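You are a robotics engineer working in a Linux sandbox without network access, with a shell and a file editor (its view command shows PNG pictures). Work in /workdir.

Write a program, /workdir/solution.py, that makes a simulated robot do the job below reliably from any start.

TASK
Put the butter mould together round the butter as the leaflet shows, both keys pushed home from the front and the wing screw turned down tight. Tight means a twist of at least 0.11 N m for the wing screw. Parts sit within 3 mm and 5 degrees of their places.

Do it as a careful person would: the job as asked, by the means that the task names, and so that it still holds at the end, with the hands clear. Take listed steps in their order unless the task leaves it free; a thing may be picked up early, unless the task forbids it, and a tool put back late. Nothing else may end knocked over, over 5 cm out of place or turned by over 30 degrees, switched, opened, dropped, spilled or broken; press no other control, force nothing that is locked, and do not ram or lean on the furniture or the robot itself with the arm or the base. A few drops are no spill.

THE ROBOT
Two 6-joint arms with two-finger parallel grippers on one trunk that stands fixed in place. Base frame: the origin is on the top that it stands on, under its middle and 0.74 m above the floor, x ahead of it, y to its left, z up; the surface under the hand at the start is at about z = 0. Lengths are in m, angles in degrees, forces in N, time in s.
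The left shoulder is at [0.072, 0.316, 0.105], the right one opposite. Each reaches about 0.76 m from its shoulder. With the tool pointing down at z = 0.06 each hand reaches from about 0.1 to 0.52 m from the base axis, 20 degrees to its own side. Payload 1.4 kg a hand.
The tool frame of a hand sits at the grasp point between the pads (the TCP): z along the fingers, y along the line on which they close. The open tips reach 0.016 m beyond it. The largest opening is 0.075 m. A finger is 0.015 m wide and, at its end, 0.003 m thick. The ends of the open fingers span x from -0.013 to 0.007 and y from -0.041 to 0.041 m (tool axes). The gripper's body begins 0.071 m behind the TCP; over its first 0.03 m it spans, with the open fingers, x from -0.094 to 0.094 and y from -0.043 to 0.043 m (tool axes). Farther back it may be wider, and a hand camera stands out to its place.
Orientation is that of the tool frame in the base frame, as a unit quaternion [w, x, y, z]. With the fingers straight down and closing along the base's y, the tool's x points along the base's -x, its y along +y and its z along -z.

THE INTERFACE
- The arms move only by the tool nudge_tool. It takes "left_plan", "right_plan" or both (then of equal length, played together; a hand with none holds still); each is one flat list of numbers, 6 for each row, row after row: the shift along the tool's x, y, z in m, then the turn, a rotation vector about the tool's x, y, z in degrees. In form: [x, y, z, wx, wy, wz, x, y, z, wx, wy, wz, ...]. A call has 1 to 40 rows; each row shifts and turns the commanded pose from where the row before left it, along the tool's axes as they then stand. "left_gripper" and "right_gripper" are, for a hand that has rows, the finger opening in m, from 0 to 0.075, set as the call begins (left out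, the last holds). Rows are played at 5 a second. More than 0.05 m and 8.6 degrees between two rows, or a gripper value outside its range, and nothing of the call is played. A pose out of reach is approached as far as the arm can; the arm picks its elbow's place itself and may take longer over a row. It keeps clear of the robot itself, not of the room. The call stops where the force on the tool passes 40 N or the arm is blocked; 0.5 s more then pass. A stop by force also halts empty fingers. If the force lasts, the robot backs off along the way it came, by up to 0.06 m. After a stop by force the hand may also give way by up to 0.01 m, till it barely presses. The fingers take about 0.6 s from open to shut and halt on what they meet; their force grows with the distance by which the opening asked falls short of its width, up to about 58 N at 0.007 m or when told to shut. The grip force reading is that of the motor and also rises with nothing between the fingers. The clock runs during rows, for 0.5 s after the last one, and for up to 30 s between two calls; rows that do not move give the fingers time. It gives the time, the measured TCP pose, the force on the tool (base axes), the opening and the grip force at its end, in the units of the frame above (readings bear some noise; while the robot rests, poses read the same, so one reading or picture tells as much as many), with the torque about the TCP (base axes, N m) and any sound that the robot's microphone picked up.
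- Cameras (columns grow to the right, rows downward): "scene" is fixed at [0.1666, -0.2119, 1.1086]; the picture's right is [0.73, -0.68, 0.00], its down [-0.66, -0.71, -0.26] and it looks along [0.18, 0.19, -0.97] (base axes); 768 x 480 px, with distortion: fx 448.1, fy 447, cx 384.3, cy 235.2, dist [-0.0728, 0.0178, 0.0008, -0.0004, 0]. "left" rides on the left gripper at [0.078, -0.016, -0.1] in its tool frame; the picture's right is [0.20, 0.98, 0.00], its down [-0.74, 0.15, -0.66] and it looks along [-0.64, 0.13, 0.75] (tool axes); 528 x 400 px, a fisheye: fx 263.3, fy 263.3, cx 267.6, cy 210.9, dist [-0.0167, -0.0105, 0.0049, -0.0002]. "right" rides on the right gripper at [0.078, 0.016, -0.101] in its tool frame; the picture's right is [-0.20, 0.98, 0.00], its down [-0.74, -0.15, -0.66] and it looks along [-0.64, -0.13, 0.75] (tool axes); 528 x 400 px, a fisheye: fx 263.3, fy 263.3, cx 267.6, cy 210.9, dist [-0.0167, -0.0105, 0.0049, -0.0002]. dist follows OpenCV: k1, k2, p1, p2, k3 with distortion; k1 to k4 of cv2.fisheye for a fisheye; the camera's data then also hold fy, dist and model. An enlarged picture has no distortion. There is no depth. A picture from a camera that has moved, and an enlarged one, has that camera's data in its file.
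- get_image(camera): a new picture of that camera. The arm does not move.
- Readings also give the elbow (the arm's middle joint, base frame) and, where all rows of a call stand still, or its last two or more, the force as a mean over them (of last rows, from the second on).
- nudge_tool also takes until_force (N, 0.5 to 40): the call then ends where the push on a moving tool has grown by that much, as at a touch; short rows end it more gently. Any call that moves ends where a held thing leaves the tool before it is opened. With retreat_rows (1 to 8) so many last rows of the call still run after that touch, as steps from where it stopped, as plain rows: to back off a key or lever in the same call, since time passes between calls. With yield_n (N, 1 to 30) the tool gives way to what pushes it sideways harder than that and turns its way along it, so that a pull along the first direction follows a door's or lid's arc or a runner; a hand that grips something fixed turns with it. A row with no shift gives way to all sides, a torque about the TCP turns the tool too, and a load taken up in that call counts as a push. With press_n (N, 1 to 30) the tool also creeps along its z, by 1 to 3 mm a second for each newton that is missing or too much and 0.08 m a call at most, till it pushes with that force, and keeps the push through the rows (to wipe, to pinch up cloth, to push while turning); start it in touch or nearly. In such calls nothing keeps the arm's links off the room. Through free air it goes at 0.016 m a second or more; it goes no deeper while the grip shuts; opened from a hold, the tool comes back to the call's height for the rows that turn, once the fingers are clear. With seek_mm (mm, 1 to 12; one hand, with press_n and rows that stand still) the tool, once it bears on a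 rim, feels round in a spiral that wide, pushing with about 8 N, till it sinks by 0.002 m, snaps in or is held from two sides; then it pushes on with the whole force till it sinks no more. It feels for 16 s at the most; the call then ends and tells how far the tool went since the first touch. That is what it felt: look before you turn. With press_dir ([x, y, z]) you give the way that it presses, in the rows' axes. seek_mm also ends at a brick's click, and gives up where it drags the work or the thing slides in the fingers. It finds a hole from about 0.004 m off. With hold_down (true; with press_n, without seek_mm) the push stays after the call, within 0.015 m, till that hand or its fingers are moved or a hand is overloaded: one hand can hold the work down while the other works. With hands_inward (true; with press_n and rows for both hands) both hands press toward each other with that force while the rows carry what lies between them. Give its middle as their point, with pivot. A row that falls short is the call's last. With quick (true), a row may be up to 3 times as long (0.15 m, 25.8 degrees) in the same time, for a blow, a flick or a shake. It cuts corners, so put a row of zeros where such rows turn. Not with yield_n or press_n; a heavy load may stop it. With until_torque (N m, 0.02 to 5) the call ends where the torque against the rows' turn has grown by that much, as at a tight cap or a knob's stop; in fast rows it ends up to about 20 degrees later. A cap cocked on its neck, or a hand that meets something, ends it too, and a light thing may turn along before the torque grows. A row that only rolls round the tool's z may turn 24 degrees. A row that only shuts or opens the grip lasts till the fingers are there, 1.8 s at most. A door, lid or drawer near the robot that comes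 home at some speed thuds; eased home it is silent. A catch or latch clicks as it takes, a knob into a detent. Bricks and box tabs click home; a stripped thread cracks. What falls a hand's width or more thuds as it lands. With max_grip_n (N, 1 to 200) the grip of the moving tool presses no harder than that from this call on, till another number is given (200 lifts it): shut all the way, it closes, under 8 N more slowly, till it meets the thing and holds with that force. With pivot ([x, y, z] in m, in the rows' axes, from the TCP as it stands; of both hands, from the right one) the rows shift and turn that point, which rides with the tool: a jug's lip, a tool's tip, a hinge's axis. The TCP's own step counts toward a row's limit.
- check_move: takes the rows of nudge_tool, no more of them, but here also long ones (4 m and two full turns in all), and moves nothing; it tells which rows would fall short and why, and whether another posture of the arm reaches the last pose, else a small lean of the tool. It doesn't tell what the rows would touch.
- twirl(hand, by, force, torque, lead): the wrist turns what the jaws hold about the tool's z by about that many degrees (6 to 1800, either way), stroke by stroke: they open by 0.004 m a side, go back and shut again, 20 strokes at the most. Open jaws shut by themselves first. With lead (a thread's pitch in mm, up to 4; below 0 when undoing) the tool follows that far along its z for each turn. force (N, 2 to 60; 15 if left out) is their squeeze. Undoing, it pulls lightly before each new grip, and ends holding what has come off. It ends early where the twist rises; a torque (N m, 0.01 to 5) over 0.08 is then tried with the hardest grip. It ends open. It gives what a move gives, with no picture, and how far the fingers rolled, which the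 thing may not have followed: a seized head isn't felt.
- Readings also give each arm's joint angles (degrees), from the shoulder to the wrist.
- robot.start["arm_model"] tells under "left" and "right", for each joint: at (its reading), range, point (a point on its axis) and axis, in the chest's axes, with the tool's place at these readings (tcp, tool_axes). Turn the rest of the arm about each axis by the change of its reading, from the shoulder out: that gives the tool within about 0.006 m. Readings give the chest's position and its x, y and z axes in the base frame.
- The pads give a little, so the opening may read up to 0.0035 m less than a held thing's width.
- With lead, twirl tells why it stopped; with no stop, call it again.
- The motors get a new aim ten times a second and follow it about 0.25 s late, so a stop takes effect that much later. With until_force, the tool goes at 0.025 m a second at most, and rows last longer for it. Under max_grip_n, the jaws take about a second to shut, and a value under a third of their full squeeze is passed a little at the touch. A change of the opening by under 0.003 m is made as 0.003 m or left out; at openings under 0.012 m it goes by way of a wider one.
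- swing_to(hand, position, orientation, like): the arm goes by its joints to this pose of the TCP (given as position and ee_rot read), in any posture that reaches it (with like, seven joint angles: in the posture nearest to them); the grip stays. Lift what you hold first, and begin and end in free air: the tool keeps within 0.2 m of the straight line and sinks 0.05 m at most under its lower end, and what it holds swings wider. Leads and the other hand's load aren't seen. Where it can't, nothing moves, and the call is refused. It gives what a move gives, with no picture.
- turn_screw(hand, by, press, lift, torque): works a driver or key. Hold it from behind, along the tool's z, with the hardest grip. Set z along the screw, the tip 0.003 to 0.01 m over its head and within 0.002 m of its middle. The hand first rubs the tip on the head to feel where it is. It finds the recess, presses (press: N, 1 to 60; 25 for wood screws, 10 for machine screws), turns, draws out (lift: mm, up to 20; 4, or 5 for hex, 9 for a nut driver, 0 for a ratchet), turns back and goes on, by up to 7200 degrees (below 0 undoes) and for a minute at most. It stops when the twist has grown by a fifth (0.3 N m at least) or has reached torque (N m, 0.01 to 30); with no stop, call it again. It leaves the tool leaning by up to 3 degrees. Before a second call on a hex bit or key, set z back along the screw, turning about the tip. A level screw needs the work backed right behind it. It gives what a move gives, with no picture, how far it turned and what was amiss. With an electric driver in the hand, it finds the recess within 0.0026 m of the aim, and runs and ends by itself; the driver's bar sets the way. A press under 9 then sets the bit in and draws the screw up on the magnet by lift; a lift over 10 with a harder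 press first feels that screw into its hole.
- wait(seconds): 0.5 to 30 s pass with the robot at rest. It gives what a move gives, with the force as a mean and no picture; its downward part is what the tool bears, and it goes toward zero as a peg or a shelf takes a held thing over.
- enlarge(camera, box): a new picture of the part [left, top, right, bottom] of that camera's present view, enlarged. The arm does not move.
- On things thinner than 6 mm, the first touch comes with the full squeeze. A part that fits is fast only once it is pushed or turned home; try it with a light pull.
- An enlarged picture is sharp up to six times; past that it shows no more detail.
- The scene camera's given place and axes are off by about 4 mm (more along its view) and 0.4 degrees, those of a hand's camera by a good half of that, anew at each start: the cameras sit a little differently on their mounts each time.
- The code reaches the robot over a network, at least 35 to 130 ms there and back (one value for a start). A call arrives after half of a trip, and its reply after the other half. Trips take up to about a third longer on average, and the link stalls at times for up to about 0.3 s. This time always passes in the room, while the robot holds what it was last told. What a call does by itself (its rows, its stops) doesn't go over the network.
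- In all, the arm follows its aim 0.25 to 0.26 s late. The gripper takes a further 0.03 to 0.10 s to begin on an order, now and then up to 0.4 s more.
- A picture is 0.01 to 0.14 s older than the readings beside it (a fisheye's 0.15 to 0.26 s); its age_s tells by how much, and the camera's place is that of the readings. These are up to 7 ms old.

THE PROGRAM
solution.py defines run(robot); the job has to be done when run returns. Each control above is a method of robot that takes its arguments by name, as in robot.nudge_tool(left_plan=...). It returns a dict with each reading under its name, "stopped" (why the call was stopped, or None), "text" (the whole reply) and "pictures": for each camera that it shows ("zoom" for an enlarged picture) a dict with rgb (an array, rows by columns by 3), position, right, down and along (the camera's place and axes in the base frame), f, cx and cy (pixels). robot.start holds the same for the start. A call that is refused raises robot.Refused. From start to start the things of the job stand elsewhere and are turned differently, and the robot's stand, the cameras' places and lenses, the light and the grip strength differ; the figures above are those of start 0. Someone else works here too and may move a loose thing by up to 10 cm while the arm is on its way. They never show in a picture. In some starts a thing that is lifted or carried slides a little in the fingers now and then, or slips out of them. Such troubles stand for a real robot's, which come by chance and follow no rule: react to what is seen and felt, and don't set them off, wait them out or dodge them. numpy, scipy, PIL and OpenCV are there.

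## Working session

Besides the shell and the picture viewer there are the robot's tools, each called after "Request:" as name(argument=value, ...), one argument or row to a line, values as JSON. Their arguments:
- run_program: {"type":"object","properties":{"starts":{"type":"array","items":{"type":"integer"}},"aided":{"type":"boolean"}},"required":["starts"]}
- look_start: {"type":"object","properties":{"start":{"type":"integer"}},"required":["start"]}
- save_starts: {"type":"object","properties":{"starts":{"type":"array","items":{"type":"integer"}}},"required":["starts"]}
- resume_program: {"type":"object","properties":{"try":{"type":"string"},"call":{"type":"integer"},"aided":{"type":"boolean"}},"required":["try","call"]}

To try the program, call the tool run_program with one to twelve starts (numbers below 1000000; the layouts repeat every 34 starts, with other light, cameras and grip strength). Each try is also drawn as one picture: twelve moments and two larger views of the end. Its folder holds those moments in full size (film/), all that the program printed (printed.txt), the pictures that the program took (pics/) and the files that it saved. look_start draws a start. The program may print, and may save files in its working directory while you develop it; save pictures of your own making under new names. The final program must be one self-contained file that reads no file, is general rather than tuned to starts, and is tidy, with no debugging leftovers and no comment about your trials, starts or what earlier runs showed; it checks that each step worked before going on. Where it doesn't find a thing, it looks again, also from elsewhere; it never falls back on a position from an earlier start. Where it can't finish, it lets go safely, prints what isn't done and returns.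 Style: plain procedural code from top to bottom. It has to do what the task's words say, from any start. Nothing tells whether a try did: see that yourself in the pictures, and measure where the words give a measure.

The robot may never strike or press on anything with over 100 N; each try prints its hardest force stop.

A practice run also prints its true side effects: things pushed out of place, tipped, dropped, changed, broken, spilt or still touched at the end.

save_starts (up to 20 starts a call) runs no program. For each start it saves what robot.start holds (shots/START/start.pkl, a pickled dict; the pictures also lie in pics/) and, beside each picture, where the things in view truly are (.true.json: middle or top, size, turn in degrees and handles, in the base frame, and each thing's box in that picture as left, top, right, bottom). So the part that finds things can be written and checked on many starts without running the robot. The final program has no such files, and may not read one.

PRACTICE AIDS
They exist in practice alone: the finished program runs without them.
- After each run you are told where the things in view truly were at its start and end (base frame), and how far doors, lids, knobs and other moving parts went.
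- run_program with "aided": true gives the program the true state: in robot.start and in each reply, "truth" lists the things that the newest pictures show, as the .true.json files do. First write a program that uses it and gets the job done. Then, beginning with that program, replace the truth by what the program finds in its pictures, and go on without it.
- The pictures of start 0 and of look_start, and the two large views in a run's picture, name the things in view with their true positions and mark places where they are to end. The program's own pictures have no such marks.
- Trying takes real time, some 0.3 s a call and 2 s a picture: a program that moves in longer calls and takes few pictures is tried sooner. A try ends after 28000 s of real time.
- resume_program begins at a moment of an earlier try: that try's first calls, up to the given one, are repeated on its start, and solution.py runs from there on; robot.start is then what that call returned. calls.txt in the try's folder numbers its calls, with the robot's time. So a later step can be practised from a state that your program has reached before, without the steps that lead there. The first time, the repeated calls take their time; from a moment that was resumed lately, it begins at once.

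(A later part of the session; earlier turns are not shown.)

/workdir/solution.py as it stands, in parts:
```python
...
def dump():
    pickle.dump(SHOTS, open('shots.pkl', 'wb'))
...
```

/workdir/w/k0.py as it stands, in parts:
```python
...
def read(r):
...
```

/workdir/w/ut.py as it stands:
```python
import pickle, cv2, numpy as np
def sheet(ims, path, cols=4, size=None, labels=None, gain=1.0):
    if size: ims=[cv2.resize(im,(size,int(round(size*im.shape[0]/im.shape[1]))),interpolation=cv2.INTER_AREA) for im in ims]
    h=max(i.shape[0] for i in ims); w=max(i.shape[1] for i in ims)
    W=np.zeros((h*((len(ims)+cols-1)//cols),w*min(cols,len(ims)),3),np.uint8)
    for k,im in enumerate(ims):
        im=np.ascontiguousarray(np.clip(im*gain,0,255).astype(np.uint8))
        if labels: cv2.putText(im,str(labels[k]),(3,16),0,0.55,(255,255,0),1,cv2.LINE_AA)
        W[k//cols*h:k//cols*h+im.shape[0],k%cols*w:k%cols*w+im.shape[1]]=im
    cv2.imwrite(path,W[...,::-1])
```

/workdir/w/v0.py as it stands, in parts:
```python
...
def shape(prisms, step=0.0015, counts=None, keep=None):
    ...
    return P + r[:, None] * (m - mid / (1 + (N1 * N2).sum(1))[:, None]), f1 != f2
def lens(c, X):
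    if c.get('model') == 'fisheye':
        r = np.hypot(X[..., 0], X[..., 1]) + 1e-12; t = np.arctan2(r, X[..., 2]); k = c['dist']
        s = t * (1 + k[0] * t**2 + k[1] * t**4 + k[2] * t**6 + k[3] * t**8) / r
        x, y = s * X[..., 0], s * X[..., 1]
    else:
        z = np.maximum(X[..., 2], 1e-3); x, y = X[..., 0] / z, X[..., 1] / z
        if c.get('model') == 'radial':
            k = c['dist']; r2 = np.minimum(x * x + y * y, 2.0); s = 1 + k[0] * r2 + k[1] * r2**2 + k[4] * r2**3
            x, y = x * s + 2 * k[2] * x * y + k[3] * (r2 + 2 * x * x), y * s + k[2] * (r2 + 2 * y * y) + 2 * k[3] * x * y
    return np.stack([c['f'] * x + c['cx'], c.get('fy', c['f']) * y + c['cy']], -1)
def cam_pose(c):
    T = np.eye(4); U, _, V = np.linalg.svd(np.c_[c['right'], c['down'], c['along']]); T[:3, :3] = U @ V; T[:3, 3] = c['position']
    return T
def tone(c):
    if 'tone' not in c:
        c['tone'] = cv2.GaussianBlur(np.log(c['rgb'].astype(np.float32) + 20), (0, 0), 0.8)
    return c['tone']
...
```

View /workdir/start0/pics/000_scene.png

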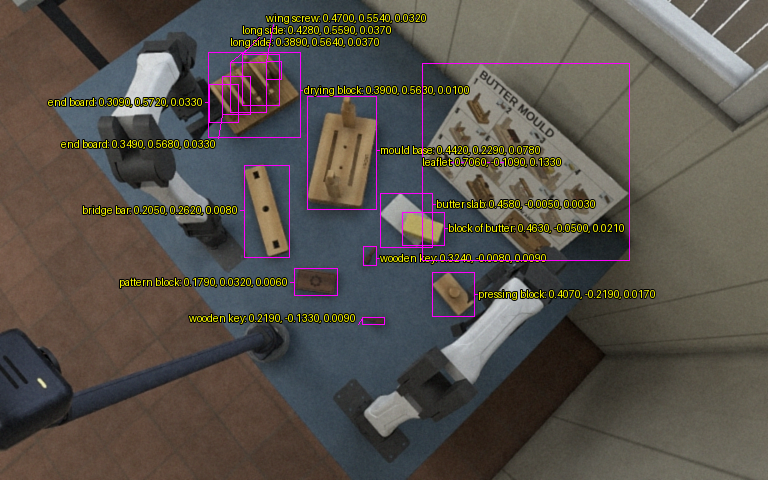

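```bash
cd /workdir; cat w/lay.py; python w/lay.py | head -80; ls runs; ls shots/0 shots/0/pics; python -c "
import json;d=json.load(open('shots/0/pics/000_scene.true.json'));print(json.dumps(d)[:2500])"
```

```text
import json,pickle,numpy as np
for i in range(24):
    T={}
    for c in ('scene','left','right'):
        for t in json.load(open(f'shots/{i}/pics/000_{c}.true.json'))['things']:
            T[(t['name'],tuple(t['centre']))]=t
    s=pickle.load(open(f'shots/{i}/start.pkl','rb'))
    ab={'mould base':'M','pattern block':'Pa','block of butter':'Bu','pressing block':'Pr','wooden key':'K','bridge bar':'Br','drying block':'D','leaflet':'L','butter slab':'S'}
    out=[]
    for n in ab:
        for k,t in T.items():
            if k[0]==n: out.append(f"{ab[n]}({t['centre'][0]*1000:.0f},{t['centre'][1]*1000:.0f},{t['yaw']:.0f})")
    p=s['pictures']['scene']
    z=[t['foot_top_z'][0] for t in T.values() if t['name']=='mould base']
    print(i,' '.join(out),'cam',np.round(p['position'],2),round(p['f']),z, p['rgb'].shape[:2], s['pictures']['left']['f'])
    if i==0: sz={t['name']:t['size'] for t in T.values()}
    for t in T.values():
        if t['size']!=sz[t['name']] or t['tilt']: print('   ',t)
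0 M(442,229,38) Pa(179,32,130) Bu(463,-50,118) Pr(407,-219,86) K(324,-8,-73) K(219,-133,38) Br(205,262,66) D(390,563,-96) L(706,-109,-90) S(458,-5,-85) cam [ 0.17 -0.21  1.11] 448 [0.0] (480, 768) 263.3
1 M(418,166,-81) Pa(217,-8,123) Bu(484,-76,-95) Pr(401,-253,21) K(275,-137,-126) K(276,-322,69) Br(578,242,77) D(397,463,-93) L(670,-143,-90) S(484,-76,-95) cam [-0.07  0.76  1.26] 610 [0.0] (480, 768) 263.3
2 M(439,104,-88) Pa(189,-73,-22) Bu(434,-198,-115) Pr(596,67,26) K(287,-247,-102) K(358,-390,43) Br(182,174,-80) D(419,413,-70) L(661,-263,-82) S(446,-156,-103) cam [-0.03 -0.62  0.83] 508 [0.0] (480, 768) 263.3
3 M(427,103,-163) Pa(514,-143,-89) Bu(339,-143,94) Pr(441,-317,161) K(182,-159,-92) K(318,-362,80) Br(137,28,-69) D(453,367,-84) L(697,-275,-91) S(348,-97,-88) cam [-0.12  0.74  1.29] 610 [0.0] (480, 768) 263.3
4 M(408,111,-89) Pa(409,-298,123) Bu(289,-146,-89) Pr(567,200,-175) K(264,-263,-66) K(383,-414,-148) Br(190,61,-44) D(431,404,-116) L(644,-295,-79) S(289,-146,-89) cam [-0.69  0.87  0.52] 610 [0.0] (480, 768) 263.3
5 M(406,105,-103) Pa(224,-123,151) Bu(356,-157,72) Pr(482,-185,-122) K(207,-224,-75) K(294,-278,13) Br(196,120,-114) D(316,375,-76) L(668,-204,-87) S(340,-145,-89) cam [-0.26  0.5   0.89] 576 [0.0] (480, 768) 263.3
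6 M(423,238,91) Pa(149,122,91) Bu(330,20,-95) Pr(429,-121,167) K(187,-4,162) K(221,-161,-154) Br(238,247,-97) D(389,552,-69) L(631,-56,-92) S(330,20,-95) cam [ 0.08 -0.39  0.95] 509 [0.0] (480, 768) 263.3
7 M(388,151,90) Pa(389,-73,-134) Bu(482,-60,-97) Pr(452,-230,105) K(281,-76,-84) K(392,-367,130) Br(176,122,-109) D(451,434,-92) L(681,-88,-97) S(482,-60,-97) cam [-0.12  0.73  1.21] 610 [0.0] (480, 768) 263.3
8 M(420,253,-99) Pa(524,-11,-115) Bu(393,-4,-68) Pr(623,211,6) K(367,-180,161) K(362,-250,-172) Br(256,266,-81) D(393,542,-120) L(717,-87,-91) S(393,-4,-68) cam [-0.07  0.83  1.2 ] 560 [0.0] (480, 768) 263.3
9 M(443,208,-87) Pa(203,-140,110) Bu(428,-56,175) Pr(411,-209,86) K(287,-100,-165) K(323,-181,-116) Br(286,143,-77) D(385,471,-99) L(647,6,-94) S(408,-27,-99) cam [-0.11  0.9   1.07] 610 [0.0] (480, 768) 263.3
10 M(239,51,71) Pa(268,-186,158) Bu(423,-122,-86) Pr(410,-328,92) K(144,-233,9) K(209,-361,150) Br(522,51,95) D(372,363,-109) L(703,-256,-93) S(423,-122,-86) cam [-0.03  0.84  1.24] 610 [0.0] (480, 768) 263.3
    {'name': 'wing screw', 'centre': [0.393, 0.168, 0.013], 'size': [0.05, 0.026, 0.054], 'yaw': -19.0, 'tilt': 105, 'foot_top_z': [-0.006, 0.033]}
11 M(370,297,-94) Pa(177,-155,23) Bu(434,10,-22) Pr(520,310,167) K(302,51,-71) K(173,-19,122) Br(195,271,75) D(313,549,-90) L(629,8,-98) S(416,34,-101) cam [-0.15 -0.41  0.8 ] 505 [0.0] (480, 768) 263.3
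12 M(399,36,91) Pa(434,-342,-40) Bu(431,-185,-93) Pr(137,-192,77) K(299,-128,-70) K(339,-227,115) Br(142,73,-110) D(480,364,-120) L(639,-249,-94) S(431,-185,-93) cam [-0.52  1.32  1.07] 610 [0.0] (480, 768) 263.3
13 M(477,284,-16) Pa(395,-247,14) Bu(403,-39,-87) Pr(518,-3,58) K(283,-16,145) K(387,-150,-175) Br(189,187,90) D(319,517,-82) L(708,-56,-93) S(387,-17,-69) cam [-0.02 -0.4   0.86] 607 [0.0] (480, 768) 263.3
14 M(464,195,20) Pa(274,-72,-87) Bu(408,-49,-100) Pr(414,-252,-153) K(276,-199,161) K(342,-335,63) Br(190,100,43) D(345,457,-99) L(625,-229,-99) S(408,-49,-100) cam [-0.31  1.2   1.31] 610 [0.0] (480, 768) 263.3
15 M(445,181,-95) Pa(231,5,-111) Bu(405,-85,-90) Pr(509,-141,5) K(237,-100,75) K(354,-224,-106) Br(174,170,-171) D(436,449,-106) L(686,-170,-87) S(405,-85,-90) cam [-0.52  0.85  0.94] 610 [0.0] (480, 768) 263.3
16 M(385,250,-92) Pa(193,-26,-122) Bu(454,31,-61) Pr(434,-139,131) K(319,-73,-162) K(316,-188,34) Br(197,279,-98) D(435,530,-121) L(678,-122,-98) S(454,31,-61) cam [0.05 0.66 0.94] 438 [0.0] (480, 768) 263.3
17 M(393,189,87) Pa(194,49,-66) Bu(397,-47,44) Pr(495,-8,84) K(222,-70,-63) K(286,-232,-121) Br(171,244,92) D(369,475,-85) L(656,-1,-95) S(380,-37,-91) cam [-0.15 -0.24  0.92] 528 [0.0] (480, 768) 263.3
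18 M(497,334,-2) Pa(214,36,109) Bu(377,47,-80) Pr(405,-109,-173) K(255,-58,-96) K(289,-211,54) Br(204,261,118) D(293,525,-87) L(585,-83,-94) S(377,47,-80) cam [-0.17 -0.25  0.85] 472 [0.0] (480, 768) 263.3
    {'name': 'wing screw', 'centre': [0.405, 0.195, 0.013], 'size': [0.05, 0.026, 0.054], 'yaw': 47.0, 'tilt': 105, 'foot_top_z': [-0.006, 0.033]}
19 M(461,206,5) Pa(495,-71,-85) Bu(415,-130,90) Pr(479,-233,171) K(369,-219,121) K(250,-235,-178) Br(177,6,53) D(401,443,-115) L(709,-110,-85) S(406,-81,-93) cam [-0.36  1.12  1.4 ] 610 [0.0] (480, 768) 263.3
20 M(446,222,177) Pa(195,210,129) Bu(272,-99,167) Pr(412,-120,-144) K(157,-196,-128) K(267,-260,95) Br(337,44,172) D(412,451,-114) L(593,-121,-89) S(291,-97,-95) cam [-0.29  0.81  1.14] 610 [0.0] (480, 768) 263.3
21 M(425,203,179) Pa(190,315,-120) Bu(405,15,-90) Pr(532,65,-144) K(336,-151,103) Br(561,374,178) D(353,548,-107) L(716,-63,-89) S(405,15,-90) cam [ 0.24 -0.58  0.76] 510 [0.0] (480, 768) 263.3
22 M(517,242,1) Pa(187,233,-52) Bu(396,-98,-87) Pr(539,63,92) K(262,-31,132) K(220,-166,83) Br(245,90,-166) D(312,429,-89) L(708,-159,-90) S(396,-98,-87) cam [-0.28 -0.62  1.14] 610 [0.0] (480, 768) 263.3
    {'name': 'wing screw', 'centre': [0.442, 0.103, 0.013], 'size': [0.05, 0.026, 0.054], 'yaw': 110.0, 'tilt': 105, 'foot_top_z': [-0.006, 0.033], 'box': [531, 121, 555, 167]}
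23 M(426,-151,89) Pa(99,-449,-149) Bu(333,-378,-88) Pr(458,-493,-5) K(231,-484,-64) K(290,-561,-64) Br(218,-133,-136) D(363,120,-83) L(658,-345,-81) S(333,-378,-88) cam [-0.09 -0.89  1.22] 610 [0.0] (480, 768) 263.3
001_start0
004_start0
005_start0
006_start0
007_start0
008_start0
shots/0:
pics
start.pkl

shots/0/pics:
000_left.json
000_left.png
000_left.true.json
000_right.json
000_right.png
000_right.true.json
000_scene.json
000_scene.png
000_scene.true.json
{"time_s": 0.0, "things": [{"name": "mould base", "centre": [0.442, 0.229, 0.078], "size": [0.25, 0.14, 0.156], "yaw": 38.0, "tilt": 0, "foot_top_z": [0.0, 0.157], "box": [307, 96, 376, 209]}, {"name": "pattern block", "centre": [0.179, 0.032, 0.006], "size": [0.098, 0.052, 0.012], "yaw": 130.0, "tilt": 0, "foot_top_z": [0.0, 0.012], "box": [294, 268, 337, 295]}, {"name": "block of butter", "centre": [0.463, -0.05, 0.021], "size": [0.095, 0.05, 0.032], "yaw": 118.0, "tilt": 0, "foot_top_z": [0.005, 0.037], "box": [402, 212, 444, 245]}, {"name": "pressing block", "centre": [0.407, -0.219, 0.017], "size": [0.098, 0.052, 0.034], "yaw": 86.0, "tilt": 0, "foot_top_z": [0.0, 0.034], "box": [432, 272, 474, 316]}, {"name": "long side", "centre": [0.389, 0.564, 0.037], "size": [0.15, 0.01, 0.064], "yaw": -96.0, "tilt": 0, "foot_top_z": [0.005, 0.069], "box": [230, 62, 266, 112]}, {"name": "end board", "centre": [0.309, 0.572, 0.033], "size": [0.104, 0.01, 0.056], "yaw": -96.0, "tilt": 0, "foot_top_z": [0.005, 0.061], "box": [209, 84, 238, 122]}, {"name": "wooden key", "centre": [0.324, -0.008, 0.009], "size": [0.014, 0.053, 0.018], "yaw": -73.0, "tilt": 0, "foot_top_z": [0.0, 0.018], "box": [363, 246, 376, 265]}, {"name": "long side", "centre": [0.428, 0.559, 0.037], "size": [0.15, 0.01, 0.064], "yaw": -96.0, "tilt": 0, "foot_top_z":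 [0.005, 0.069], "box": [242, 54, 279, 105]}, {"name": "end board", "centre": [0.349, 0.568, 0.033], "size": [0.104, 0.01, 0.056], "yaw": -96.0, "tilt": 0, "foot_top_z": [0.005, 0.061], "box": [222, 76, 250, 114]}, {"name": "wooden key", "centre": [0.219, -0.133, 0.009], "size": [0.014, 0.053, 0.018], "yaw": 38.0, "tilt": 0, "foot_top_z": [0.0, 0.018], "box": [362, 317, 384, 324]}, {"name": "bridge bar", "centre": [0.205, 0.262, 0.008], "size": [0.248, 0.054, 0.016], "yaw": 66.0, "tilt": 0, "foot_top_z": [0.0, 0.016], "box": [244, 165, 289, 257]}, {"name": "wing screw", "centre": [0.47, 0.554, 0.032], "size": [0.05, 0.026, 0.054], "yaw": -96.0, "tilt": 0, "foot_top_z": [0.005, 0.059], "box": [266, 61, 281, 79]}, {"name": "drying block", "centre": [0.39, 0.563, 0.01], "size": [0.18, 0.207, 0.019], "yaw": -96.0, "tilt": 0, "foot_top_z": [0.0, 0.019], "box": [208, 52, 300, 137]}, {"name": "butter slab", "centre": [0.458, -0.005, 0.003], "size": [0.13, 0.08, 0.005], "yaw": -85.0, "tilt": 0, "foot_top_z": [0.0, 0.005], "box": [380, 193, 432, 247]}, {"name": "leaflet", "centre": [0.706, -0.109, 0.133], "size": [0.42, 0.193, 0.265], "yaw": -90
```

```bash
mkdir -p /workdir/s && cd /workdir && cat > s/a_geo.py <<'EOF'
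import cv2
import numpy as np
from scipy.spatial.transform import Rotation

DEG = np.pi / 180
MM = 0.001


# ---------------------------------------------------------------- poses (4 x 4 matrices, or stacks of them)

def shift(x=0.0, y=0.0, z=0.0):
    T = np.zeros(np.broadcast(x, y, z).shape + (4, 4)) + np.eye(4)
    T[..., 0, 3], T[..., 1, 3], T[..., 2, 3] = x, y, z
    return T


def turn(axis, angle):
    i, j = {'x': (1, 2), 'y': (2, 0), 'z': (0, 1)}[axis]
    c, s = np.cos(angle), np.sin(angle)
    T = np.zeros(np.shape(angle) + (4, 4)) + np.eye(4)
    T[..., i, i], T[..., i, j], T[..., j, i], T[..., j, j] = c, -s, s, c
    return T


def flat(x, y, yaw):
    return shift(x, y) @ turn('z', yaw)


def twist(v):
    """The pose of a shift and a rotation vector, given as six numbers."""
    T = shift(*v[:3])
    T[:3, :3] = cv2.Rodrigues(np.array(v[3:], float))[0]
    return T


def untwist(T):
    return np.r_[T[:3, 3], Rotation.from_matrix(T[:3, :3]).as_rotvec()]


def inv(T):
    return np.linalg.inv(T)


def apply(T, points):
    return points @ np.swapaxes(T[..., :3, :3], -1, -2) + (T[..., None, :3, 3] if T.ndim > 2 else T[:3, 3])


def norm(v):
    return np.linalg.norm(v, axis=-1)


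def unit(v):
    return np.asarray(v, float) / (norm(v)[..., None] + 1e-12)


def yaw_of(T):
    return np.arctan2(T[..., 1, 0], T[..., 0, 0])


def wrap(angle):
    return (angle + np.pi) % (2 * np.pi) - np.pi


def grid(*axes):
    return [a.ravel() for a in np.meshgrid(*axes, indexing='ij')]


# ---------------------------------------------------------------- the arms' kinematics

SIDE = {'left': 1.0, 'right': -1.0}
OTHER = {'left': 'right', 'right': 'left'}
ROOT = {hand: np.array([0.06, 0.3 * side, 0.105]) for hand, side in SIDE.items()}
LOW = np.array([-140, -86, -86, -88, -88, -118]) * DEG
HIGH = np.array([140, 116, 85, 88, 88, 118]) * DEG
FLANGE = shift(0.1663, 0, -0.044) @ turn('y', np.pi / 2)


def links(hand, q):
    """The frames of the six joints and, last, of the tool."""
    q = np.moveaxis(q, -1, 0)
    frames = [shift(*ROOT[hand]) @ turn('z', q[0])]
    for step, axis, angle in (((0.02, 0, 0), 'y', q[1]), ((0, 0, 0.264), 'y', q[2]), ((0.245, 0, 0.06), 'y', q[3]),
                              ((0.074, 0, 0), 'z', -q[4]), ((0, 0, 0), 'x', q[5])):
        frames.append(frames[-1] @ shift(*step) @ turn(axis, angle))
    return frames + [frames[-1] @ FLANGE]


def forward(hand, q):
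    return links(hand, q)[-1]


def joints_for(hand, T):
    """The joint angles for a pose of the tool, not minding their ranges; nan where it is too far."""
    x, y, z = T[..., :3, 0], T[..., :3, 1], T[..., :3, 2]
    wrist = T[..., :3, 3] - 0.1663 * z - 0.044 * x - ROOT[hand]
    q1 = np.arctan2(wrist[..., 1], wrist[..., 0])
    c, s = np.cos(q1), np.sin(q1)
    pitch = np.arctan2(-z[..., 2], z[..., 0] * c + z[..., 1] * s)
    q5 = np.arcsin(np.clip(z[..., 0] * s - z[..., 1] * c, -1, 1))
    up = np.stack([c * np.sin(pitch), s * np.sin(pitch), np.cos(pitch)], -1)
    q6 = np.arctan2((y * up).sum(-1), -(x * up).sum(-1))
    out, high = norm(wrist[..., :2]) - 0.02 - 0.074 * np.cos(pitch), wrist[..., 2] + 0.074 * np.sin(pitch)
    a, b, d = 0.264, np.hypot(0.245, 0.06), np.hypot(out, high)
    d = np.where((d > 0.1) & (d < a + b - 0.004), d, np.nan)
    q2 = np.arctan2(out, high) - np.arccos((a * a + d * d - b * b) / (2 * a * d))
    q3 = np.arccos((d * d - a * a - b * b) / (2 * a * b)) - np.arctan2(0.245, 0.06)
    return np.stack([q1, q2, q3, pitch - q2 - q3, q5, q6], -1)


def leeway(q):
    """How far the joints are from the nearest end of their ranges."""
    return np.nan_to_num(np.minimum(q - LOW, HIGH - q).min(-1), nan=-1.0)


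def jacobian(hand, q):
    frames = links(hand, q)
    axes = np.array([sign * F[:3, k] for F, k, sign in zip(frames, (2, 1, 1, 1, 2, 0), (1, 1, 1, 1, -1, 1))])
    levers = np.array([frames[6][:3, 3] - F[:3, 3] for F in frames[:6]])
    return np.c_[np.cross(axes, levers), axes].T
EOF
cat > w/t1.py <<'EOF'
exec(open('s/a_geo.py').read())
import pickle
np.set_printoptions(precision=2, suppress=True, linewidth=200)
for i in range(24):
    r=pickle.load(open(f'shots/{i}/start.pkl','rb'))
    o=[]
    for h in SIDE:
        w,x,y,z=r[h+'_ee_rot']; T=shift(*r[h+'_position']); T[:3,:3]=Rotation.from_quat([x,y,z,w]).as_matrix()
        a=np.radians(r[h+'_joint angles']); s=-SIDE[h]
        q=np.array([s*a[0],a[1],a[3]-np.pi/2,a[4],s*(a[5]-np.pi/2),s*a[6]])
        o.append(np.abs(joints_for(h,T)-q).max()/DEG)
        c=r['pictures'][h]; C=shift(*c['position']); C[:3,:3]=np.c_[c['right'],c['down'],c['along']]
        M=inv(T)@C; o+=list(M[:3,3]*1e3)+list(M[:3,2])+[c['f']]
    if i<3 or max(o[0],o[8])>0.25: print(i,np.array(o),r['chest position'], r['left_position'], r['right_position'])
print(r.keys()); print({k:v for k,v in c.items() if k!='rgb'})
EOF
python w/t1.py
```

```text
0 [   0.09   77.57  -15.73 -100.84   -0.64    0.13    0.75  263.3     0.07   77.6    16.36  -99.79   -0.64   -0.13    0.76  263.3 ] [0.0001, -0.0001, 0.1049] [0.1945, 0.5251, 0.1119] [0.3975, -0.2957, 0.1193]
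1 [   0.1    78.37  -15.46 -101.25   -0.64    0.13    0.75  263.3     0.09   78.03   16.81  -99.69   -0.64   -0.13    0.75  263.3 ] [-0.0002, -0.0001, 0.105] [0.3013, 0.2963, 0.144] [0.397, -0.2954, 0.1191]
2 [   0.14   78.67  -16.96 -100.95   -0.64    0.13    0.75  263.3     0.12   78.26   15.86 -100.08   -0.64   -0.13    0.75  263.3 ] [0.0001, -0.0001, 0.1051] [0.3965, 0.2957, 0.1136] [0.3978, -0.2952, 0.1196]
dict_keys(['stopped', 'text', 't', 'left_position', 'left_ee_rot', 'left_wrist_force', 'left_wrist_torque', 'left_finger_gap', 'left_gripper_force', 'left_joint angles', 'left_elbow', 'right_position', 'right_ee_rot', 'right_wrist_force', 'right_wrist_torque', 'right_finger_gap', 'right_gripper_force', 'right_joint angles', 'right_elbow', 'chest position', 'chest axes', 'pictures', 'arm_model'])
{'position': array([ 0.23, -0.28,  0.23]), 'right': array([0.2 , 0.98, 0.  ]), 'down': array([ 0.75, -0.16,  0.64]), 'along': array([ 0.63, -0.13, -0.77]), 'f': 263.3, 'cx': 267.6, 'cy': 210.9, 'fy': 263.3, 'dist': array([-0.02, -0.01,  0.  , -0.  ]), 'model': 'fisheye', 'age_s': 0.23}
```

```bash
cd /workdir && cat > w/t2.py <<'EOF'
exec(open('s/a_geo.py').read()); exec(open('w/ut.py').read())
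sh=pickle.load(open('runs/007_start0/shots.pkl','rb'))
ims=[c['rgb'] for c in sh if c['tag']=='self' and c.get('model')=='fisheye']
print(len(ims))
sheet(ims,'w/a.png',2,gain=1.5)
EOF
python w/t2.py
```

```text
2
```

View /workdir/w/a.png

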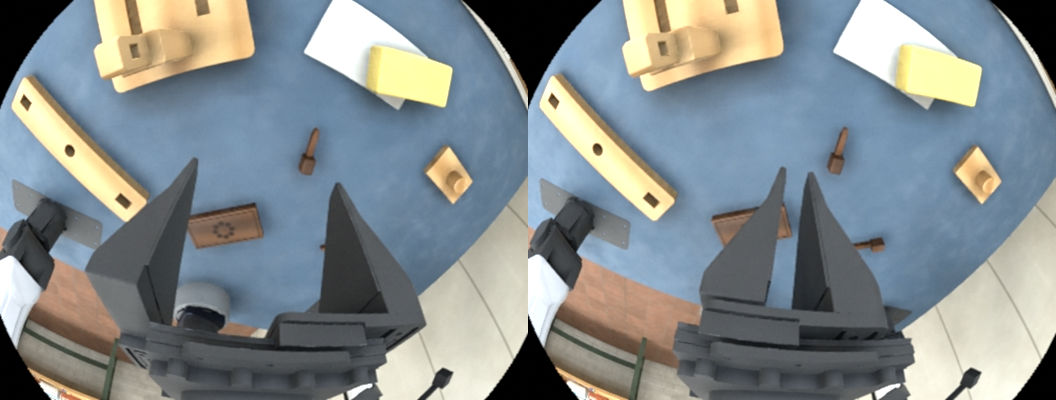

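```bash
cd /workdir && cat > w/t3.py <<'EOF'
exec(open('s/a_geo.py').read())
import pickle
np.set_printoptions(precision=2, suppress=True, linewidth=200)
r=pickle.load(open('shots/0/start.pkl','rb')); h='left'
w,x,y,z=r[h+'_ee_rot']; T=shift(*r[h+'_position']); T[:3,:3]=Rotation.from_quat([x,y,z,w]).as_matrix()
c=r['pictures'][h]; C=shift(*c['position']); C[:3,:3]=np.c_[c['right'],c['down'],c['along']]; M=inv(T)@C
rng=np.random.default_rng(0)
q=np.round(rng.uniform([-60,-45,-50,60,-45,-110],[60,25,30,85,45,110],(60000,6))/5)*5*DEG
L=links(h,q); T=L[-1]; C=T@M
p=T[:,:3,3]; wr=L[4][:,:3,3]
ok=(p[:,2]>.26)&(p[:,0]<.42)&(p[:,1]>.1)&(p[:,1]<.55)&(norm(wr[:,:2]-ROOT[h][:2])>.1)&(C[:,2,3]>.33)&(C[:,2,2]<-.5)&(C[:,1,3]>.1)
q,C=q[ok][:9000],C[ok][:9000]; print(len(q))
gx,gy=grid(np.arange(.1,.63,.04),np.arange(-.62,.63,.04)); P=np.c_[gx,gy,0*gx]
X=apply(inv(C),P); rr=norm(X[...,:2]); t=np.arctan2(rr,X[...,2]); u=X[...,0]/rr*t*263; v=X[...,1]/rr*t*263
vis=(t<.92)&(v<85)&(v>-200)&~((v>-55)&(np.abs(u)>55)&(np.abs(u)<80+(v+55)*.9))
d=norm(X); Q=vis*(C[:,2,3,None]/d)**1.5/d*0.4
mir=np.arange(len(P)).reshape(-1,32)[:,::-1].ravel(); Q=Q**2; Q=Q+Q[:,mir]
sel=list(rng.integers(len(q),size=4))
for it in range(16):
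    k=it%4; rest=sum(Q[s] for j,s in enumerate(sel) if j!=k)
    sel[k]=np.log(rest+Q+0.03).mean(1).argmax()
for s in sorted(sel,key=lambda s:q[s,5]): print(q[s]/DEG, C[s,:3,3], C[s,:3,2])
print((sum((Q[s]>.05)*1 for s in sel)).reshape(-1,32))
EOF
python w/t3.py
```

```text
2559
[  10.   -5.  -10.   85.   15. -110.] [0.38 0.23 0.41] [-0.09  0.33 -0.94]
[  30.  -10.   -5.   80.    5. -105.] [0.37 0.34 0.39] [-0.2   0.48 -0.85]
[ -5.   5. -10.  75.  30. -90.] [0.37 0.13 0.39] [ 0.22  0.16 -0.96]
[ 20. -20.   5.  80. -20.  95.] [0.19 0.49 0.39] [ 0.56 -0.17 -0.81]
[[1 2 1 1 1 1 1 1 2 3 4 4 2 2 2 2 2 2 2 2 4 4 3 2 1 1 1 1 1 1 2 1]
 [2 2 2 1 1 1 1 2 2 3 4 4 2 2 2 2 2 2 2 2 4 4 3 2 2 1 1 1 1 2 2 2]
 [2 2 2 1 1 2 1 2 2 2 3 3 2 2 2 2 2 2 2 2 3 3 2 2 2 1 2 1 1 2 2 2]
 [2 2 2 2 2 2 2 2 1 1 2 3 2 2 2 2 2 2 2 2 3 2 1 1 2 2 2 2 2 2 2 2]
 [2 2 2 3 2 2 2 2 1 1 2 2 2 2 2 2 2 2 2 2 2 2 1 1 2 2 2 2 3 2 2 2]
 [2 3 3 3 3 1 2 2 2 1 2 2 2 2 2 2 2 2 2 2 2 2 1 2 2 2 1 3 3 3 3 2]
 [2 2 3 3 3 3 2 2 2 2 2 2 2 2 2 2 2 2 2 2 2 2 2 2 2 2 3 3 3 3 2 2]
 [2 2 2 2 3 3 3 3 3 3 3 2 2 2 2 2 2 2 2 2 2 3 3 3 3 3 3 3 2 2 2 2]
 [1 2 2 2 2 3 3 3 4 4 4 2 2 2 2 2 2 2 2 2 2 4 4 4 3 3 3 2 2 2 2 1]
 [2 2 2 2 2 2 3 4 4 4 4 2 2 2 2 1 1 2 2 2 2 4 4 4 4 3 2 2 2 2 2 2]
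 [2 2 2 2 2 2 3 4 4 3 2 2 2 2 1 1 1 1 2 2 2 2 3 4 4 3 2 2 2 2 2 2]
 [2 3 2 3 3 3 3 3 3 3 2 2 2 1 1 1 1 1 1 2 2 2 3 3 3 3 3 3 3 2 3 2]
 [3 3 2 2 2 3 2 2 2 2 1 1 2 1 1 1 1 1 1 2 1 1 2 2 2 2 3 2 2 2 3 3]
 [3 3 2 2 2 1 2 2 2 2 1 1 1 1 1 1 1 1 1 1 1 1 2 2 2 2 1 2 2 2 3 3]]
```

```bash
cd /workdir && df -h . | tail -1; ls runs/007_start0 runs/007_start0/pics | head -30; head -c 600 runs/007_start0/calls.txt
cat > s/z_log.py <<'EOF'


# dev only: records every call for offline replay
import pickle as _pickle, time as _time, traceback as _tb
class _Logged:
    def __init__(self, robot):
        self._robot, self.start, self.Refused, self.log = robot, robot.start, robot.Refused, [('start', {}, self._pack(robot.start), 0)]
        self.t0 = _time.time()
    def _pack(self, r):
        r = dict(r)
        r['pictures'] = {k: dict(v, rgb=cv2.imencode('.png', v['rgb'])[1]) for k, v in (r.get('pictures') or {}).items()}
        return r
    def __getattr__(self, name):
        def call(**kw):
            try:
                r = getattr(self._robot, name)(**kw)
            except self.Refused as e:
                self.log.append((name, kw, str(e), _time.time() - self.t0)); raise
            self.log.append((name, kw, self._pack(r), _time.time() - self.t0))
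            return r
        return call
_run = run
def run(robot):
    np.set_printoptions(precision=2, suppress=True, linewidth=200)
    r = _Logged(robot)
    try:
        _run(r)
    finally:
        _pickle.dump(r.log, open('log.pkl', 'wb'))
        print('calls', len(r.log), 'real s', round(_time.time() - r.t0), 'cpu', round(_time.process_time()), 'clock', _time.strftime('%H:%M:%S'))
EOF
cat > w/e4.py <<'EOF'

arms = {h: {} for h in SIDE}
S = {}
def take(r):
    for h in SIDE:
        w, x, y, z = r[h + '_ee_rot']; T = shift(*r[h + '_position']); T[:3, :3] = Rotation.from_quat([x, y, z, w]).as_matrix()
        arms[h].update(T=T, q=joints_for(h, T), F=np.r_[r[h + '_wrist_force'], r[h + '_wrist_torque']])
def play(h, path, grip=None, **kw):
    for i in range(0, len(path), 40):
        rows = []
        for q in path[i:i + 40]:
            v = untwist(inv(forward(h, arms[h]['aim'])) @ forward(h, q)); arms[h]['aim'] = q
            rows += list(v[:3]) + list(v[3:] / DEG)
        a = {h + '_plan': [float(v) for v in rows]}
        if grip is not None: a[h + '_gripper'] = grip
        r = S['robot'].nudge_tool(**a, **kw); take(r)
        if r['stopped'] or any('out of reach' in k for k in r): print('STOP', r['stopped'], [(k, r[k]) for k in r if 'out of reach' in k])
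def line(h, a, b):
    T = forward(h, a + (b - a) * np.linspace(0, 1, 201)[:, None]); D = inv(T[:-1]) @ T[1:]
    n = int(200 * max(norm(D[:, :3, 3]).max() / 0.045, Rotation.from_matrix(D[:, :3, :3]).magnitude().max() / (8 * DEG))) + 1
    return list(a + (b - a) * (np.arange(n)[:, None] + 1) / n)
def go(h, q, **kw): play(h, line(h, arms[h]['aim'], q), **kw)
SURVEY = np.array([(-25, -20, -5, 85, 0, 0), (-5, 5, -10, 75, 30, -90), (20, -10, -5, 82, 5, -105), (20, -20, 5, 80, -20, 95)]) * DEG
def run(robot):
    S['robot'] = robot; take(robot.start)
    for h in SIDE: arms[h]['aim'] = arms[h]['q']
    m = {h: np.array([s, 1, 1, 1, s, s]) for h, s in SIDE.items()}
    for h in SIDE:
        q = arms[h]['q'].copy(); q[1:4] = np.array([-15, -5, 80]) * DEG
        play(h, line(h, arms[h]['aim'], q) + line(h, q, np.array([45, -35, 10, 80, 0, 0]) * DEG * m[h]))
    robot.get_image(camera='scene')
    for h in SIDE:
        for q in SURVEY:
            go(h, q * m[h]); robot.get_image(camera=h)
        go(h, np.array([45, -35, 10, 80, 0, 0]) * DEG * m[h])
EOF
cat s/a_geo.py w/e4.py s/z_log.py > solution.py
```

```text
/dev/vda        252G  1.7G   80G   3% /
runs/007_start0:
calls.txt
film
film.png
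pics
printed.txt
shots.pkl
solution.py

runs/007_start0/pics:
000_left.json
000_left.png
000_right.json
000_right.png
000_scene.json
000_scene.png
010_right.json
010_right.png
011_zoom.json
011_zoom.png
012_scene.json
012_scene.png
013_zoom.json
013_zoom.png
016_right.json
016_right.png
017_zoom.json
017_zoom.png
018_scene.json
018_scene.png
1 2.0 s nudge_tool
2 3.9 s nudge_tool
3 8.5 s nudge_tool
4 10.2 s nudge_tool
5 14.2 s nudge_tool
6 17.9 s nudge_tool
7 19.0 s wait
8 19.0 s get_image
9 19.1 s enlarge
10 19.1 s get_image
11 19.1 s enlarge
12 20.9 s nudge_tool
13 22.0 s wait
14 22.0 s get_image
15 22.0 s enlarge
16 22.1 s get_image
17 22.1 s enlarge
18 23.9 s nudge_tool
19 24.9 s wait
20 25.0 s get_image
21 25.0 s enlarge
22 25.1 s get_image
23 25.1 s enlarge
24 26.7 s nudge_tool
25 27.7 s wait
26 27.8 s get_image
27 27.8 s enlarge
28 27.9 s get_image
29 27.9 s enlarge
30 29.5 s nudge_tool
31 30.5 s wait
32 30.6 s get_image
33 
```

Request:
run_program(
  starts=[0,4,10,23],
)

```text
start 0: the program ran to its end; ended at 41 s after 21 calls; force stops 0; side effects: none; picture: runs/009_start0/film.png
truly, at the start (base frame, m): mould base middle [0.442, 0.229, 0.078], turned 38.0 degrees; pattern block middle [0.179, 0.032, 0.006], turned 130.0 degrees; block of butter middle [0.463, -0.05, 0.021], turned 118.0 degrees; pressing block middle [0.407, -0.219, 0.017], turned 86.0 degrees; long side middle [0.389, 0.564, 0.037], turned -96.0 degrees; end board middle [0.309, 0.572, 0.033], turned -96.0 degrees; wooden key middle [0.324, -0.008, 0.009], turned -73.0 degrees; long side middle [0.428, 0.559, 0.037], turned -96.0 degrees; end board middle [0.349, 0.568, 0.033], turned -96.0 degrees; wooden key middle [0.219, -0.133, 0.009], turned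 38.0 degrees; bridge bar middle [0.205, 0.262, 0.008], turned 66.0 degrees; wing screw middle [0.47, 0.554, 0.032], turned -96.0 degrees; drying block middle [0.39, 0.563, 0.01], turned -96.0 degrees; butter slab middle [0.458, -0.005, 0.003], turned -85.0 degrees; leaflet middle [0.706, -0.109, 0.133], turned -90.0 degrees
truly, at the end (base frame, m): mould base middle [0.442, 0.229, 0.078], turned 38.0 degrees; pattern block middle [0.179, 0.032, 0.006], turned 130.0 degrees; block of butter middle [0.463, -0.05, 0.021], turned 118.0 degrees; pressing block middle [0.407, -0.219, 0.017], turned 86.0 degrees; long side middle [0.389, 0.564, 0.037], turned -96.0 degrees; end board middle [0.309, 0.572, 0.033], turned -96.0 degrees; wooden key middle [0.324, -0.008, 0.009], turned -73.0 degrees; long side middle [0.428, 0.559, 0.037], turned -96.0 degrees; end board middle [0.349, 0.568, 0.033], turned -96.0 degrees; wooden key middle [0.219, -0.133, 0.009], turned 38.0 degrees; bridge bar middle [0.205, 0.262, 0.008], turned 66.0 degrees; wing screw middle [0.47, 0.554, 0.032], turned -96.0 degrees; drying block middle [0.39, 0.563, 0.01], turned -96.0 degrees
calls 22 real s 32 cpu 1 clock 13:42:18

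start 4: the program ran to its end; ended at 41 s after 21 calls; force stops 0; side effects: none; picture: runs/009_start4/film.png
truly, at the start (base frame, m): mould base middle [0.408, 0.111, 0.078], turned -89.0 degrees; pattern block middle [0.409, -0.298, 0.006], turned 123.0 degrees; block of butter middle [0.289, -0.146, 0.021], turned -89.0 degrees; pressing block middle [0.567, 0.2, 0.017], turned -175.0 degrees; long side middle [0.43, 0.405, 0.037], turned -116.0 degrees; end board middle [0.358, 0.44, 0.033], turned -116.0 degrees; wooden key middle [0.264, -0.263, 0.009], turned -66.0 degrees; long side middle [0.465, 0.387, 0.037], turned -116.0 degrees; end board middle [0.394, 0.422, 0.033], turned -116.0 degrees; wooden key middle [0.383, -0.414, 0.009], turned -148.0 degrees; bridge bar middle [0.19, 0.061, 0.008], turned -44.0 degrees; wing screw middle [0.503, 0.368, 0.032], turned -116.0 degrees; drying block middle [0.431, 0.404, 0.01], turned -116.0 degrees; butter slab middle [0.289, -0.146, 0.003], turned -89.0 degrees; leaflet middle [0.644, -0.295, 0.133], turned -79.0 degrees
truly, at the end (base frame, m): mould base middle [0.408, 0.111, 0.078], turned -89.0 degrees; pattern block middle [0.409, -0.298, 0.006], turned 123.0 degrees; block of butter middle [0.289, -0.146, 0.021], turned -89.0 degrees; pressing block middle [0.567, 0.2, 0.017], turned -175.0 degrees; long side middle [0.43, 0.405, 0.037], turned -116.0 degrees; end board middle [0.358, 0.44, 0.033], turned -116.0 degrees; wooden key middle [0.264, -0.263, 0.009], turned -66.0 degrees; long side middle [0.465, 0.387, 0.037], turned -116.0 degrees; end board middle [0.394, 0.422, 0.033], turned -116.0 degrees; wooden key middle [0.383, -0.414, 0.009], turned -148.0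 degrees; bridge bar middle [0.19, 0.061, 0.008], turned -44.0 degrees; wing screw middle [0.503, 0.368, 0.032], turned -116.0 degrees; drying block middle [0.431, 0.404, 0.01], turned -116.0 degrees; butter slab middle [0.289, -0.146, 0.003], turned -89.0 degrees
calls 22 real s 33 cpu 1 clock 13:42:19

start 10: the program ran to its end; ended at 42 s after 21 calls; force stops 0; side effects: none; picture: runs/009_start10/film.png
truly, at the start (base frame, m): mould base middle [0.239, 0.051, 0.078], turned 71.0 degrees; pattern block middle [0.268, -0.186, 0.006], turned 158.0 degrees; block of butter middle [0.423, -0.122, 0.021], turned -86.0 degrees; pressing block middle [0.41, -0.328, 0.017], turned 92.0 degrees; long side middle [0.371, 0.363, 0.037], turned -109.0 degrees; end board middle [0.296, 0.39, 0.033], turned -109.0 degrees; wooden key middle [0.144, -0.233, 0.009], turned 9.0 degrees; long side middle [0.409, 0.35, 0.037], turned -109.0 degrees; end board middle [0.333, 0.377, 0.033], turned -109.0 degrees; wooden key middle [0.209, -0.361, 0.009], turned 150.0 degrees; bridge bar middle [0.522, 0.051, 0.008], turned 95.0 degrees; wing screw middle [0.393, 0.168, 0.013], turned -19.0 degrees; drying block middle [0.372, 0.363, 0.01], turned -109.0 degrees; butter slab middle [0.423, -0.122, 0.003], turned -86.0 degrees; leaflet middle [0.703, -0.256, 0.133], turned -93.0 degrees
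truly, at the end (base frame, m): mould base middle [0.239, 0.051, 0.078], turned 71.0 degrees; pattern block middle [0.268, -0.186, 0.006], turned 158.0 degrees; block of butter middle [0.423, -0.122, 0.021], turned -86.0 degrees; pressing block middle [0.41, -0.328, 0.017], turned 92.0 degrees; long side middle [0.371, 0.363, 0.037], turned -109.0 degrees; end board middle [0.296, 0.39, 0.033], turned -109.0 degrees; wooden key middle [0.144, -0.233, 0.009], turned 9.0 degrees; long side middle [0.409, 0.35, 0.037], turned -109.0 degrees; end board middle [0.333, 0.377, 0.033], turned -109.0 degrees; wooden key middle [0.209, -0.361, 0.009], turned 150.0 degrees; bridge bar middle [0.522, 0.051, 0.008], turned 95.0 degrees; wing screw middle [0.393, 0.168, 0.013], turned -19.0 degrees; drying block middle [0.372, 0.363, 0.01], turned -109.0 degrees
calls 22 real s 33 cpu 1 clock 13:42:19

start 23: the program ran to its end; ended at 42 s after 21 calls; force stops 0; side effects: none; picture: runs/009_start23/film.png
truly, at the start (base frame, m): mould base middle [0.426, -0.151, 0.078], turned 89.0 degrees; pattern block middle [0.099, -0.449, 0.006], turned -149.0 degrees; block of butter middle [0.333, -0.378, 0.021], turned -88.0 degrees; pressing block middle [0.458, -0.493, 0.017], turned -5.0 degrees; long side middle [0.362, 0.12, 0.037], turned -83.0 degrees; end board middle [0.282, 0.11, 0.033], turned -83.0 degrees; wooden key middle [0.231, -0.484, 0.009], turned -64.0 degrees; long side middle [0.401, 0.125, 0.037], turned -83.0 degrees; end board middle [0.322, 0.115, 0.033], turned -83.0 degrees; wooden key middle [0.29, -0.561, 0.009], turned -64.0 degrees; bridge bar middle [0.218, -0.133, 0.008], turned -136.0 degrees; wing screw middle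 [0.443, 0.13, 0.032], turned -83.0 degrees; butter slab middle [0.333, -0.378, 0.003], turned -88.0 degrees; drying block middle [0.363, 0.12, 0.01], turned -83.0 degrees; leaflet middle [0.658, -0.345, 0.133], turned -81.0 degrees
truly, at the end (base frame, m): mould base middle [0.426, -0.151, 0.078], turned 89.0 degrees; pattern block middle [0.099, -0.449, 0.006], turned -149.0 degrees; block of butter middle [0.333, -0.378, 0.021], turned -88.0 degrees; pressing block middle [0.458, -0.493, 0.017], turned -5.0 degrees; long side middle [0.362, 0.12, 0.037], turned -83.0 degrees; end board middle [0.282, 0.11, 0.033], turned -83.0 degrees; wooden key middle [0.231, -0.484, 0.009], turned -64.0 degrees; long side middle [0.401, 0.125, 0.037], turned -83.0 degrees; end board middle [0.322, 0.115, 0.033], turned -83.0 degrees; wooden key middle [0.29, -0.561, 0.009], turned -64.0 degrees; bridge bar middle [0.218, -0.133, 0.008], turned -136.0 degrees; wing screw middle [0.443, 0.13, 0.032], turned -83.0 degrees; butter slab middle [0.333, -0.378, 0.003], turned -88.0 degrees; drying block middle [0.363, 0.12, 0.01], turned -83.0 degrees
calls 22 real s 33 cpu 1 clock 13:42:18
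```

```bash
cd /workdir && cat >> w/ut.py <<'EOF'
def load(run):
    log=pickle.load(open(f'/workdir/runs/{run}/log.pkl','rb'))
    for n,kw,r,t in log:
        if isinstance(r,dict):
            for c in r['pictures'].values(): c['rgb']=cv2.imdecode(c['rgb'],1)
    return log
EOF
cat > w/t4.py <<'EOF'
exec(open('s/a_geo.py').read()); exec(open('w/ut.py').read())
log=load('009_start4')
ims=[c['rgb'] for n,kw,r,t in log[1:] for c in r['pictures'].values()]
print([ (n,list(r)) for n,kw,r,t in log[3:4]], log[3][2]['text'])
sheet(ims,'w/a.png',3,size=400,gain=1.2)
EOF
python w/t4.py
```

```text
[('get_image', ['stopped', 'text', 'taken', 'pictures'])] taken
```

View /workdir/w/a.png

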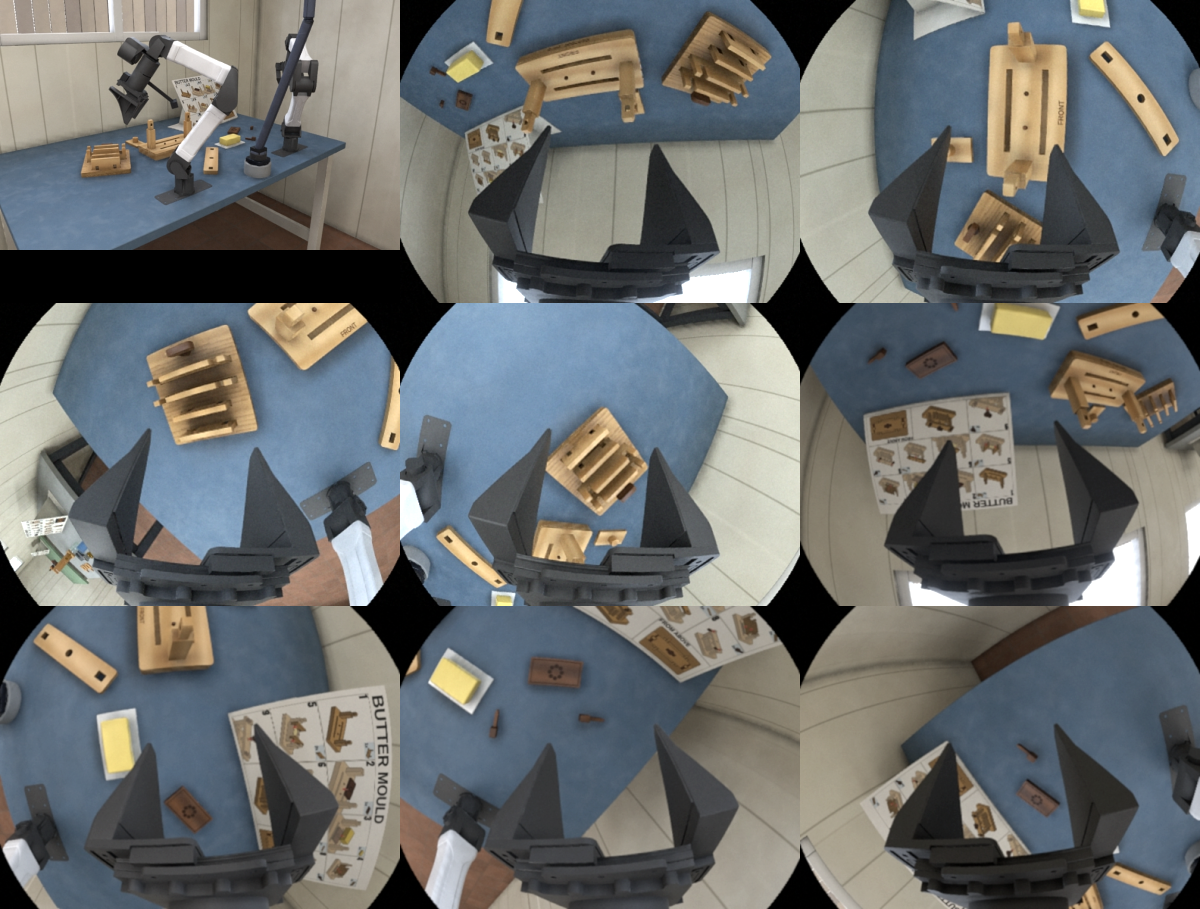

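```bash
cd /workdir && cat > w/t5.py <<'EOF'
exec(open('s/a_geo.py').read()); exec(open('w/ut.py').read())
import json
src=open('w/v0.py').read(); exec(src[src.index('def lens'):src.index('def tone')])
np.set_printoptions(precision=2, suppress=True, linewidth=200)
pts={'mould base':[(x,y,.032) for x in(-.07,0,.07) for y in (-.048,.055,.015)],'bridge bar':[(x,y,.016) for x in (-.06,.06,.03) for y in (-.01,.01)],'pattern block':[(x,y,.012) for x in(-.03,.03) for y in (-.01,.01)],
 'block of butter':[(x,y,.037) for x in(-.03,.03) for y in (-.01,.01)],'pressing block':[(x,y,.01) for x in(-.03,.03) for y in (-.01,.01)],'drying block':[(x,y,.019) for x in(-.06,.06) for y in (-.09,.08)],'butter slab':[(x,y,.005) for x in(-.055,.055) for y in (-.033,.033)],'wooden key':[(0,-.016,.012)]}
D={k:[] for k in pts}; D['table']=[]; TB=[]
for i in range(24):
    c=pickle.load(open(f'shots/{i}/start.pkl','rb'))['pictures']['scene']; C=cam_pose(c)
    L=np.log(cv2.GaussianBlur(c['rgb'].astype(np.float32),(0,0),.7)+8)
    def samp(P):
        uv=np.round(lens(c,apply(inv(C),P))-.5).astype(int); uv=uv[(uv[:,0]>=0)&(uv[:,0]<768)&(uv[:,1]>=0)&(uv[:,1]<480)]; return L[uv[:,1],uv[:,0]]
    gx,gy=grid(np.arange(.1,.6,.02),np.arange(-.4,.6,.02)); s=samp(np.c_[gx,gy,0*gx]); b=s[s[:,2]-s[:,0]>.15]; tb=np.median(b,0); TB.append(np.r_[np.exp(tb)-8,tb[2]-tb[0],len(b)/len(s)])
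    D['table']+=list(b-tb)
    for t in json.load(open(f'shots/{i}/pics/000_scene.true.json'))['things']:
        if t['name'] in pts: D[t['name']]+=list(samp(apply(flat(*t['centre'][:2],t['yaw']*DEG),np.array(pts[t['name']])))-tb)
print(np.percentile(TB,[0,50,100],axis=0))
for k,v in D.items():
    v=np.array(v); f=np.c_[v[:,0]-v[:,2],v[:,0]-v[:,1],v[:,1]-v[:,2],v[:,1]]
    print(f'{k:16s}',*[np.percentile(f[:,j],[8,25,50,75,92]) for j in range(4)])
EOF
python w/t5.py
```

```text
[[ 62.35  73.65  83.93   0.24   0.47]
 [ 71.06  84.56  97.88   0.31   0.55]
 [ 87.78 108.25 125.27   0.36   0.64]]
mould base       [0.28 0.33 0.75 0.81 0.91] [0.16 0.18 0.33 0.36 0.39] [0.12 0.15 0.42 0.45 0.52] [-0.49  0.07  0.44  0.55  0.9 ]
bridge bar       [0.34 0.73 0.78 0.81 0.84] [0.18 0.33 0.34 0.35 0.37] [0.16 0.4  0.44 0.46 0.48] [0.19 0.45 0.51 0.56 0.67]
pattern block    [0.37 0.67 0.74 0.81 0.87] [0.2  0.38 0.42 0.44 0.46] [0.18 0.28 0.33 0.36 0.4 ] [-0.47 -0.39 -0.31 -0.24 -0.13]
block of butter  [0.31 0.83 0.87 0.92 0.93] [0.17 0.25 0.26 0.27 0.27] [0.15 0.57 0.61 0.65 0.66] [-0.25  0.68  0.71  0.73  0.76]
pressing block   [0.64 0.81 0.84 0.88 0.93] [0.29 0.36 0.37 0.39 0.41] [0.35 0.44 0.47 0.5  0.52] [0.13 0.22 0.3  0.36 0.45]
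drying block     [0.35 0.77 0.83 0.88 0.96] [0.19 0.36 0.38 0.4  0.42] [0.16 0.41 0.45 0.48 0.54] [-0.6  -0.11  0.19  0.3   0.38]
butter slab      [0.15 0.26 0.32 0.42 0.88] [0.08 0.15 0.16 0.2  0.26] [0.07 0.12 0.15 0.23 0.61] [-0.3   0.17  0.57  0.7   0.76]
wooden key       [0.11 0.38 0.6  0.68 0.79] [0.07 0.23 0.36 0.4  0.43] [0.04 0.15 0.24 0.29 0.35] [-0.86 -0.68 -0.47 -0.31 -0.17]
table            [-0.02 -0.01  0.    0.02  0.05] [-0.02 -0.01  0.    0.01  0.03] [-0.01 -0.01  0.    0.01  0.03] [-0.22 -0.1   0.    0.06  0.13]
```

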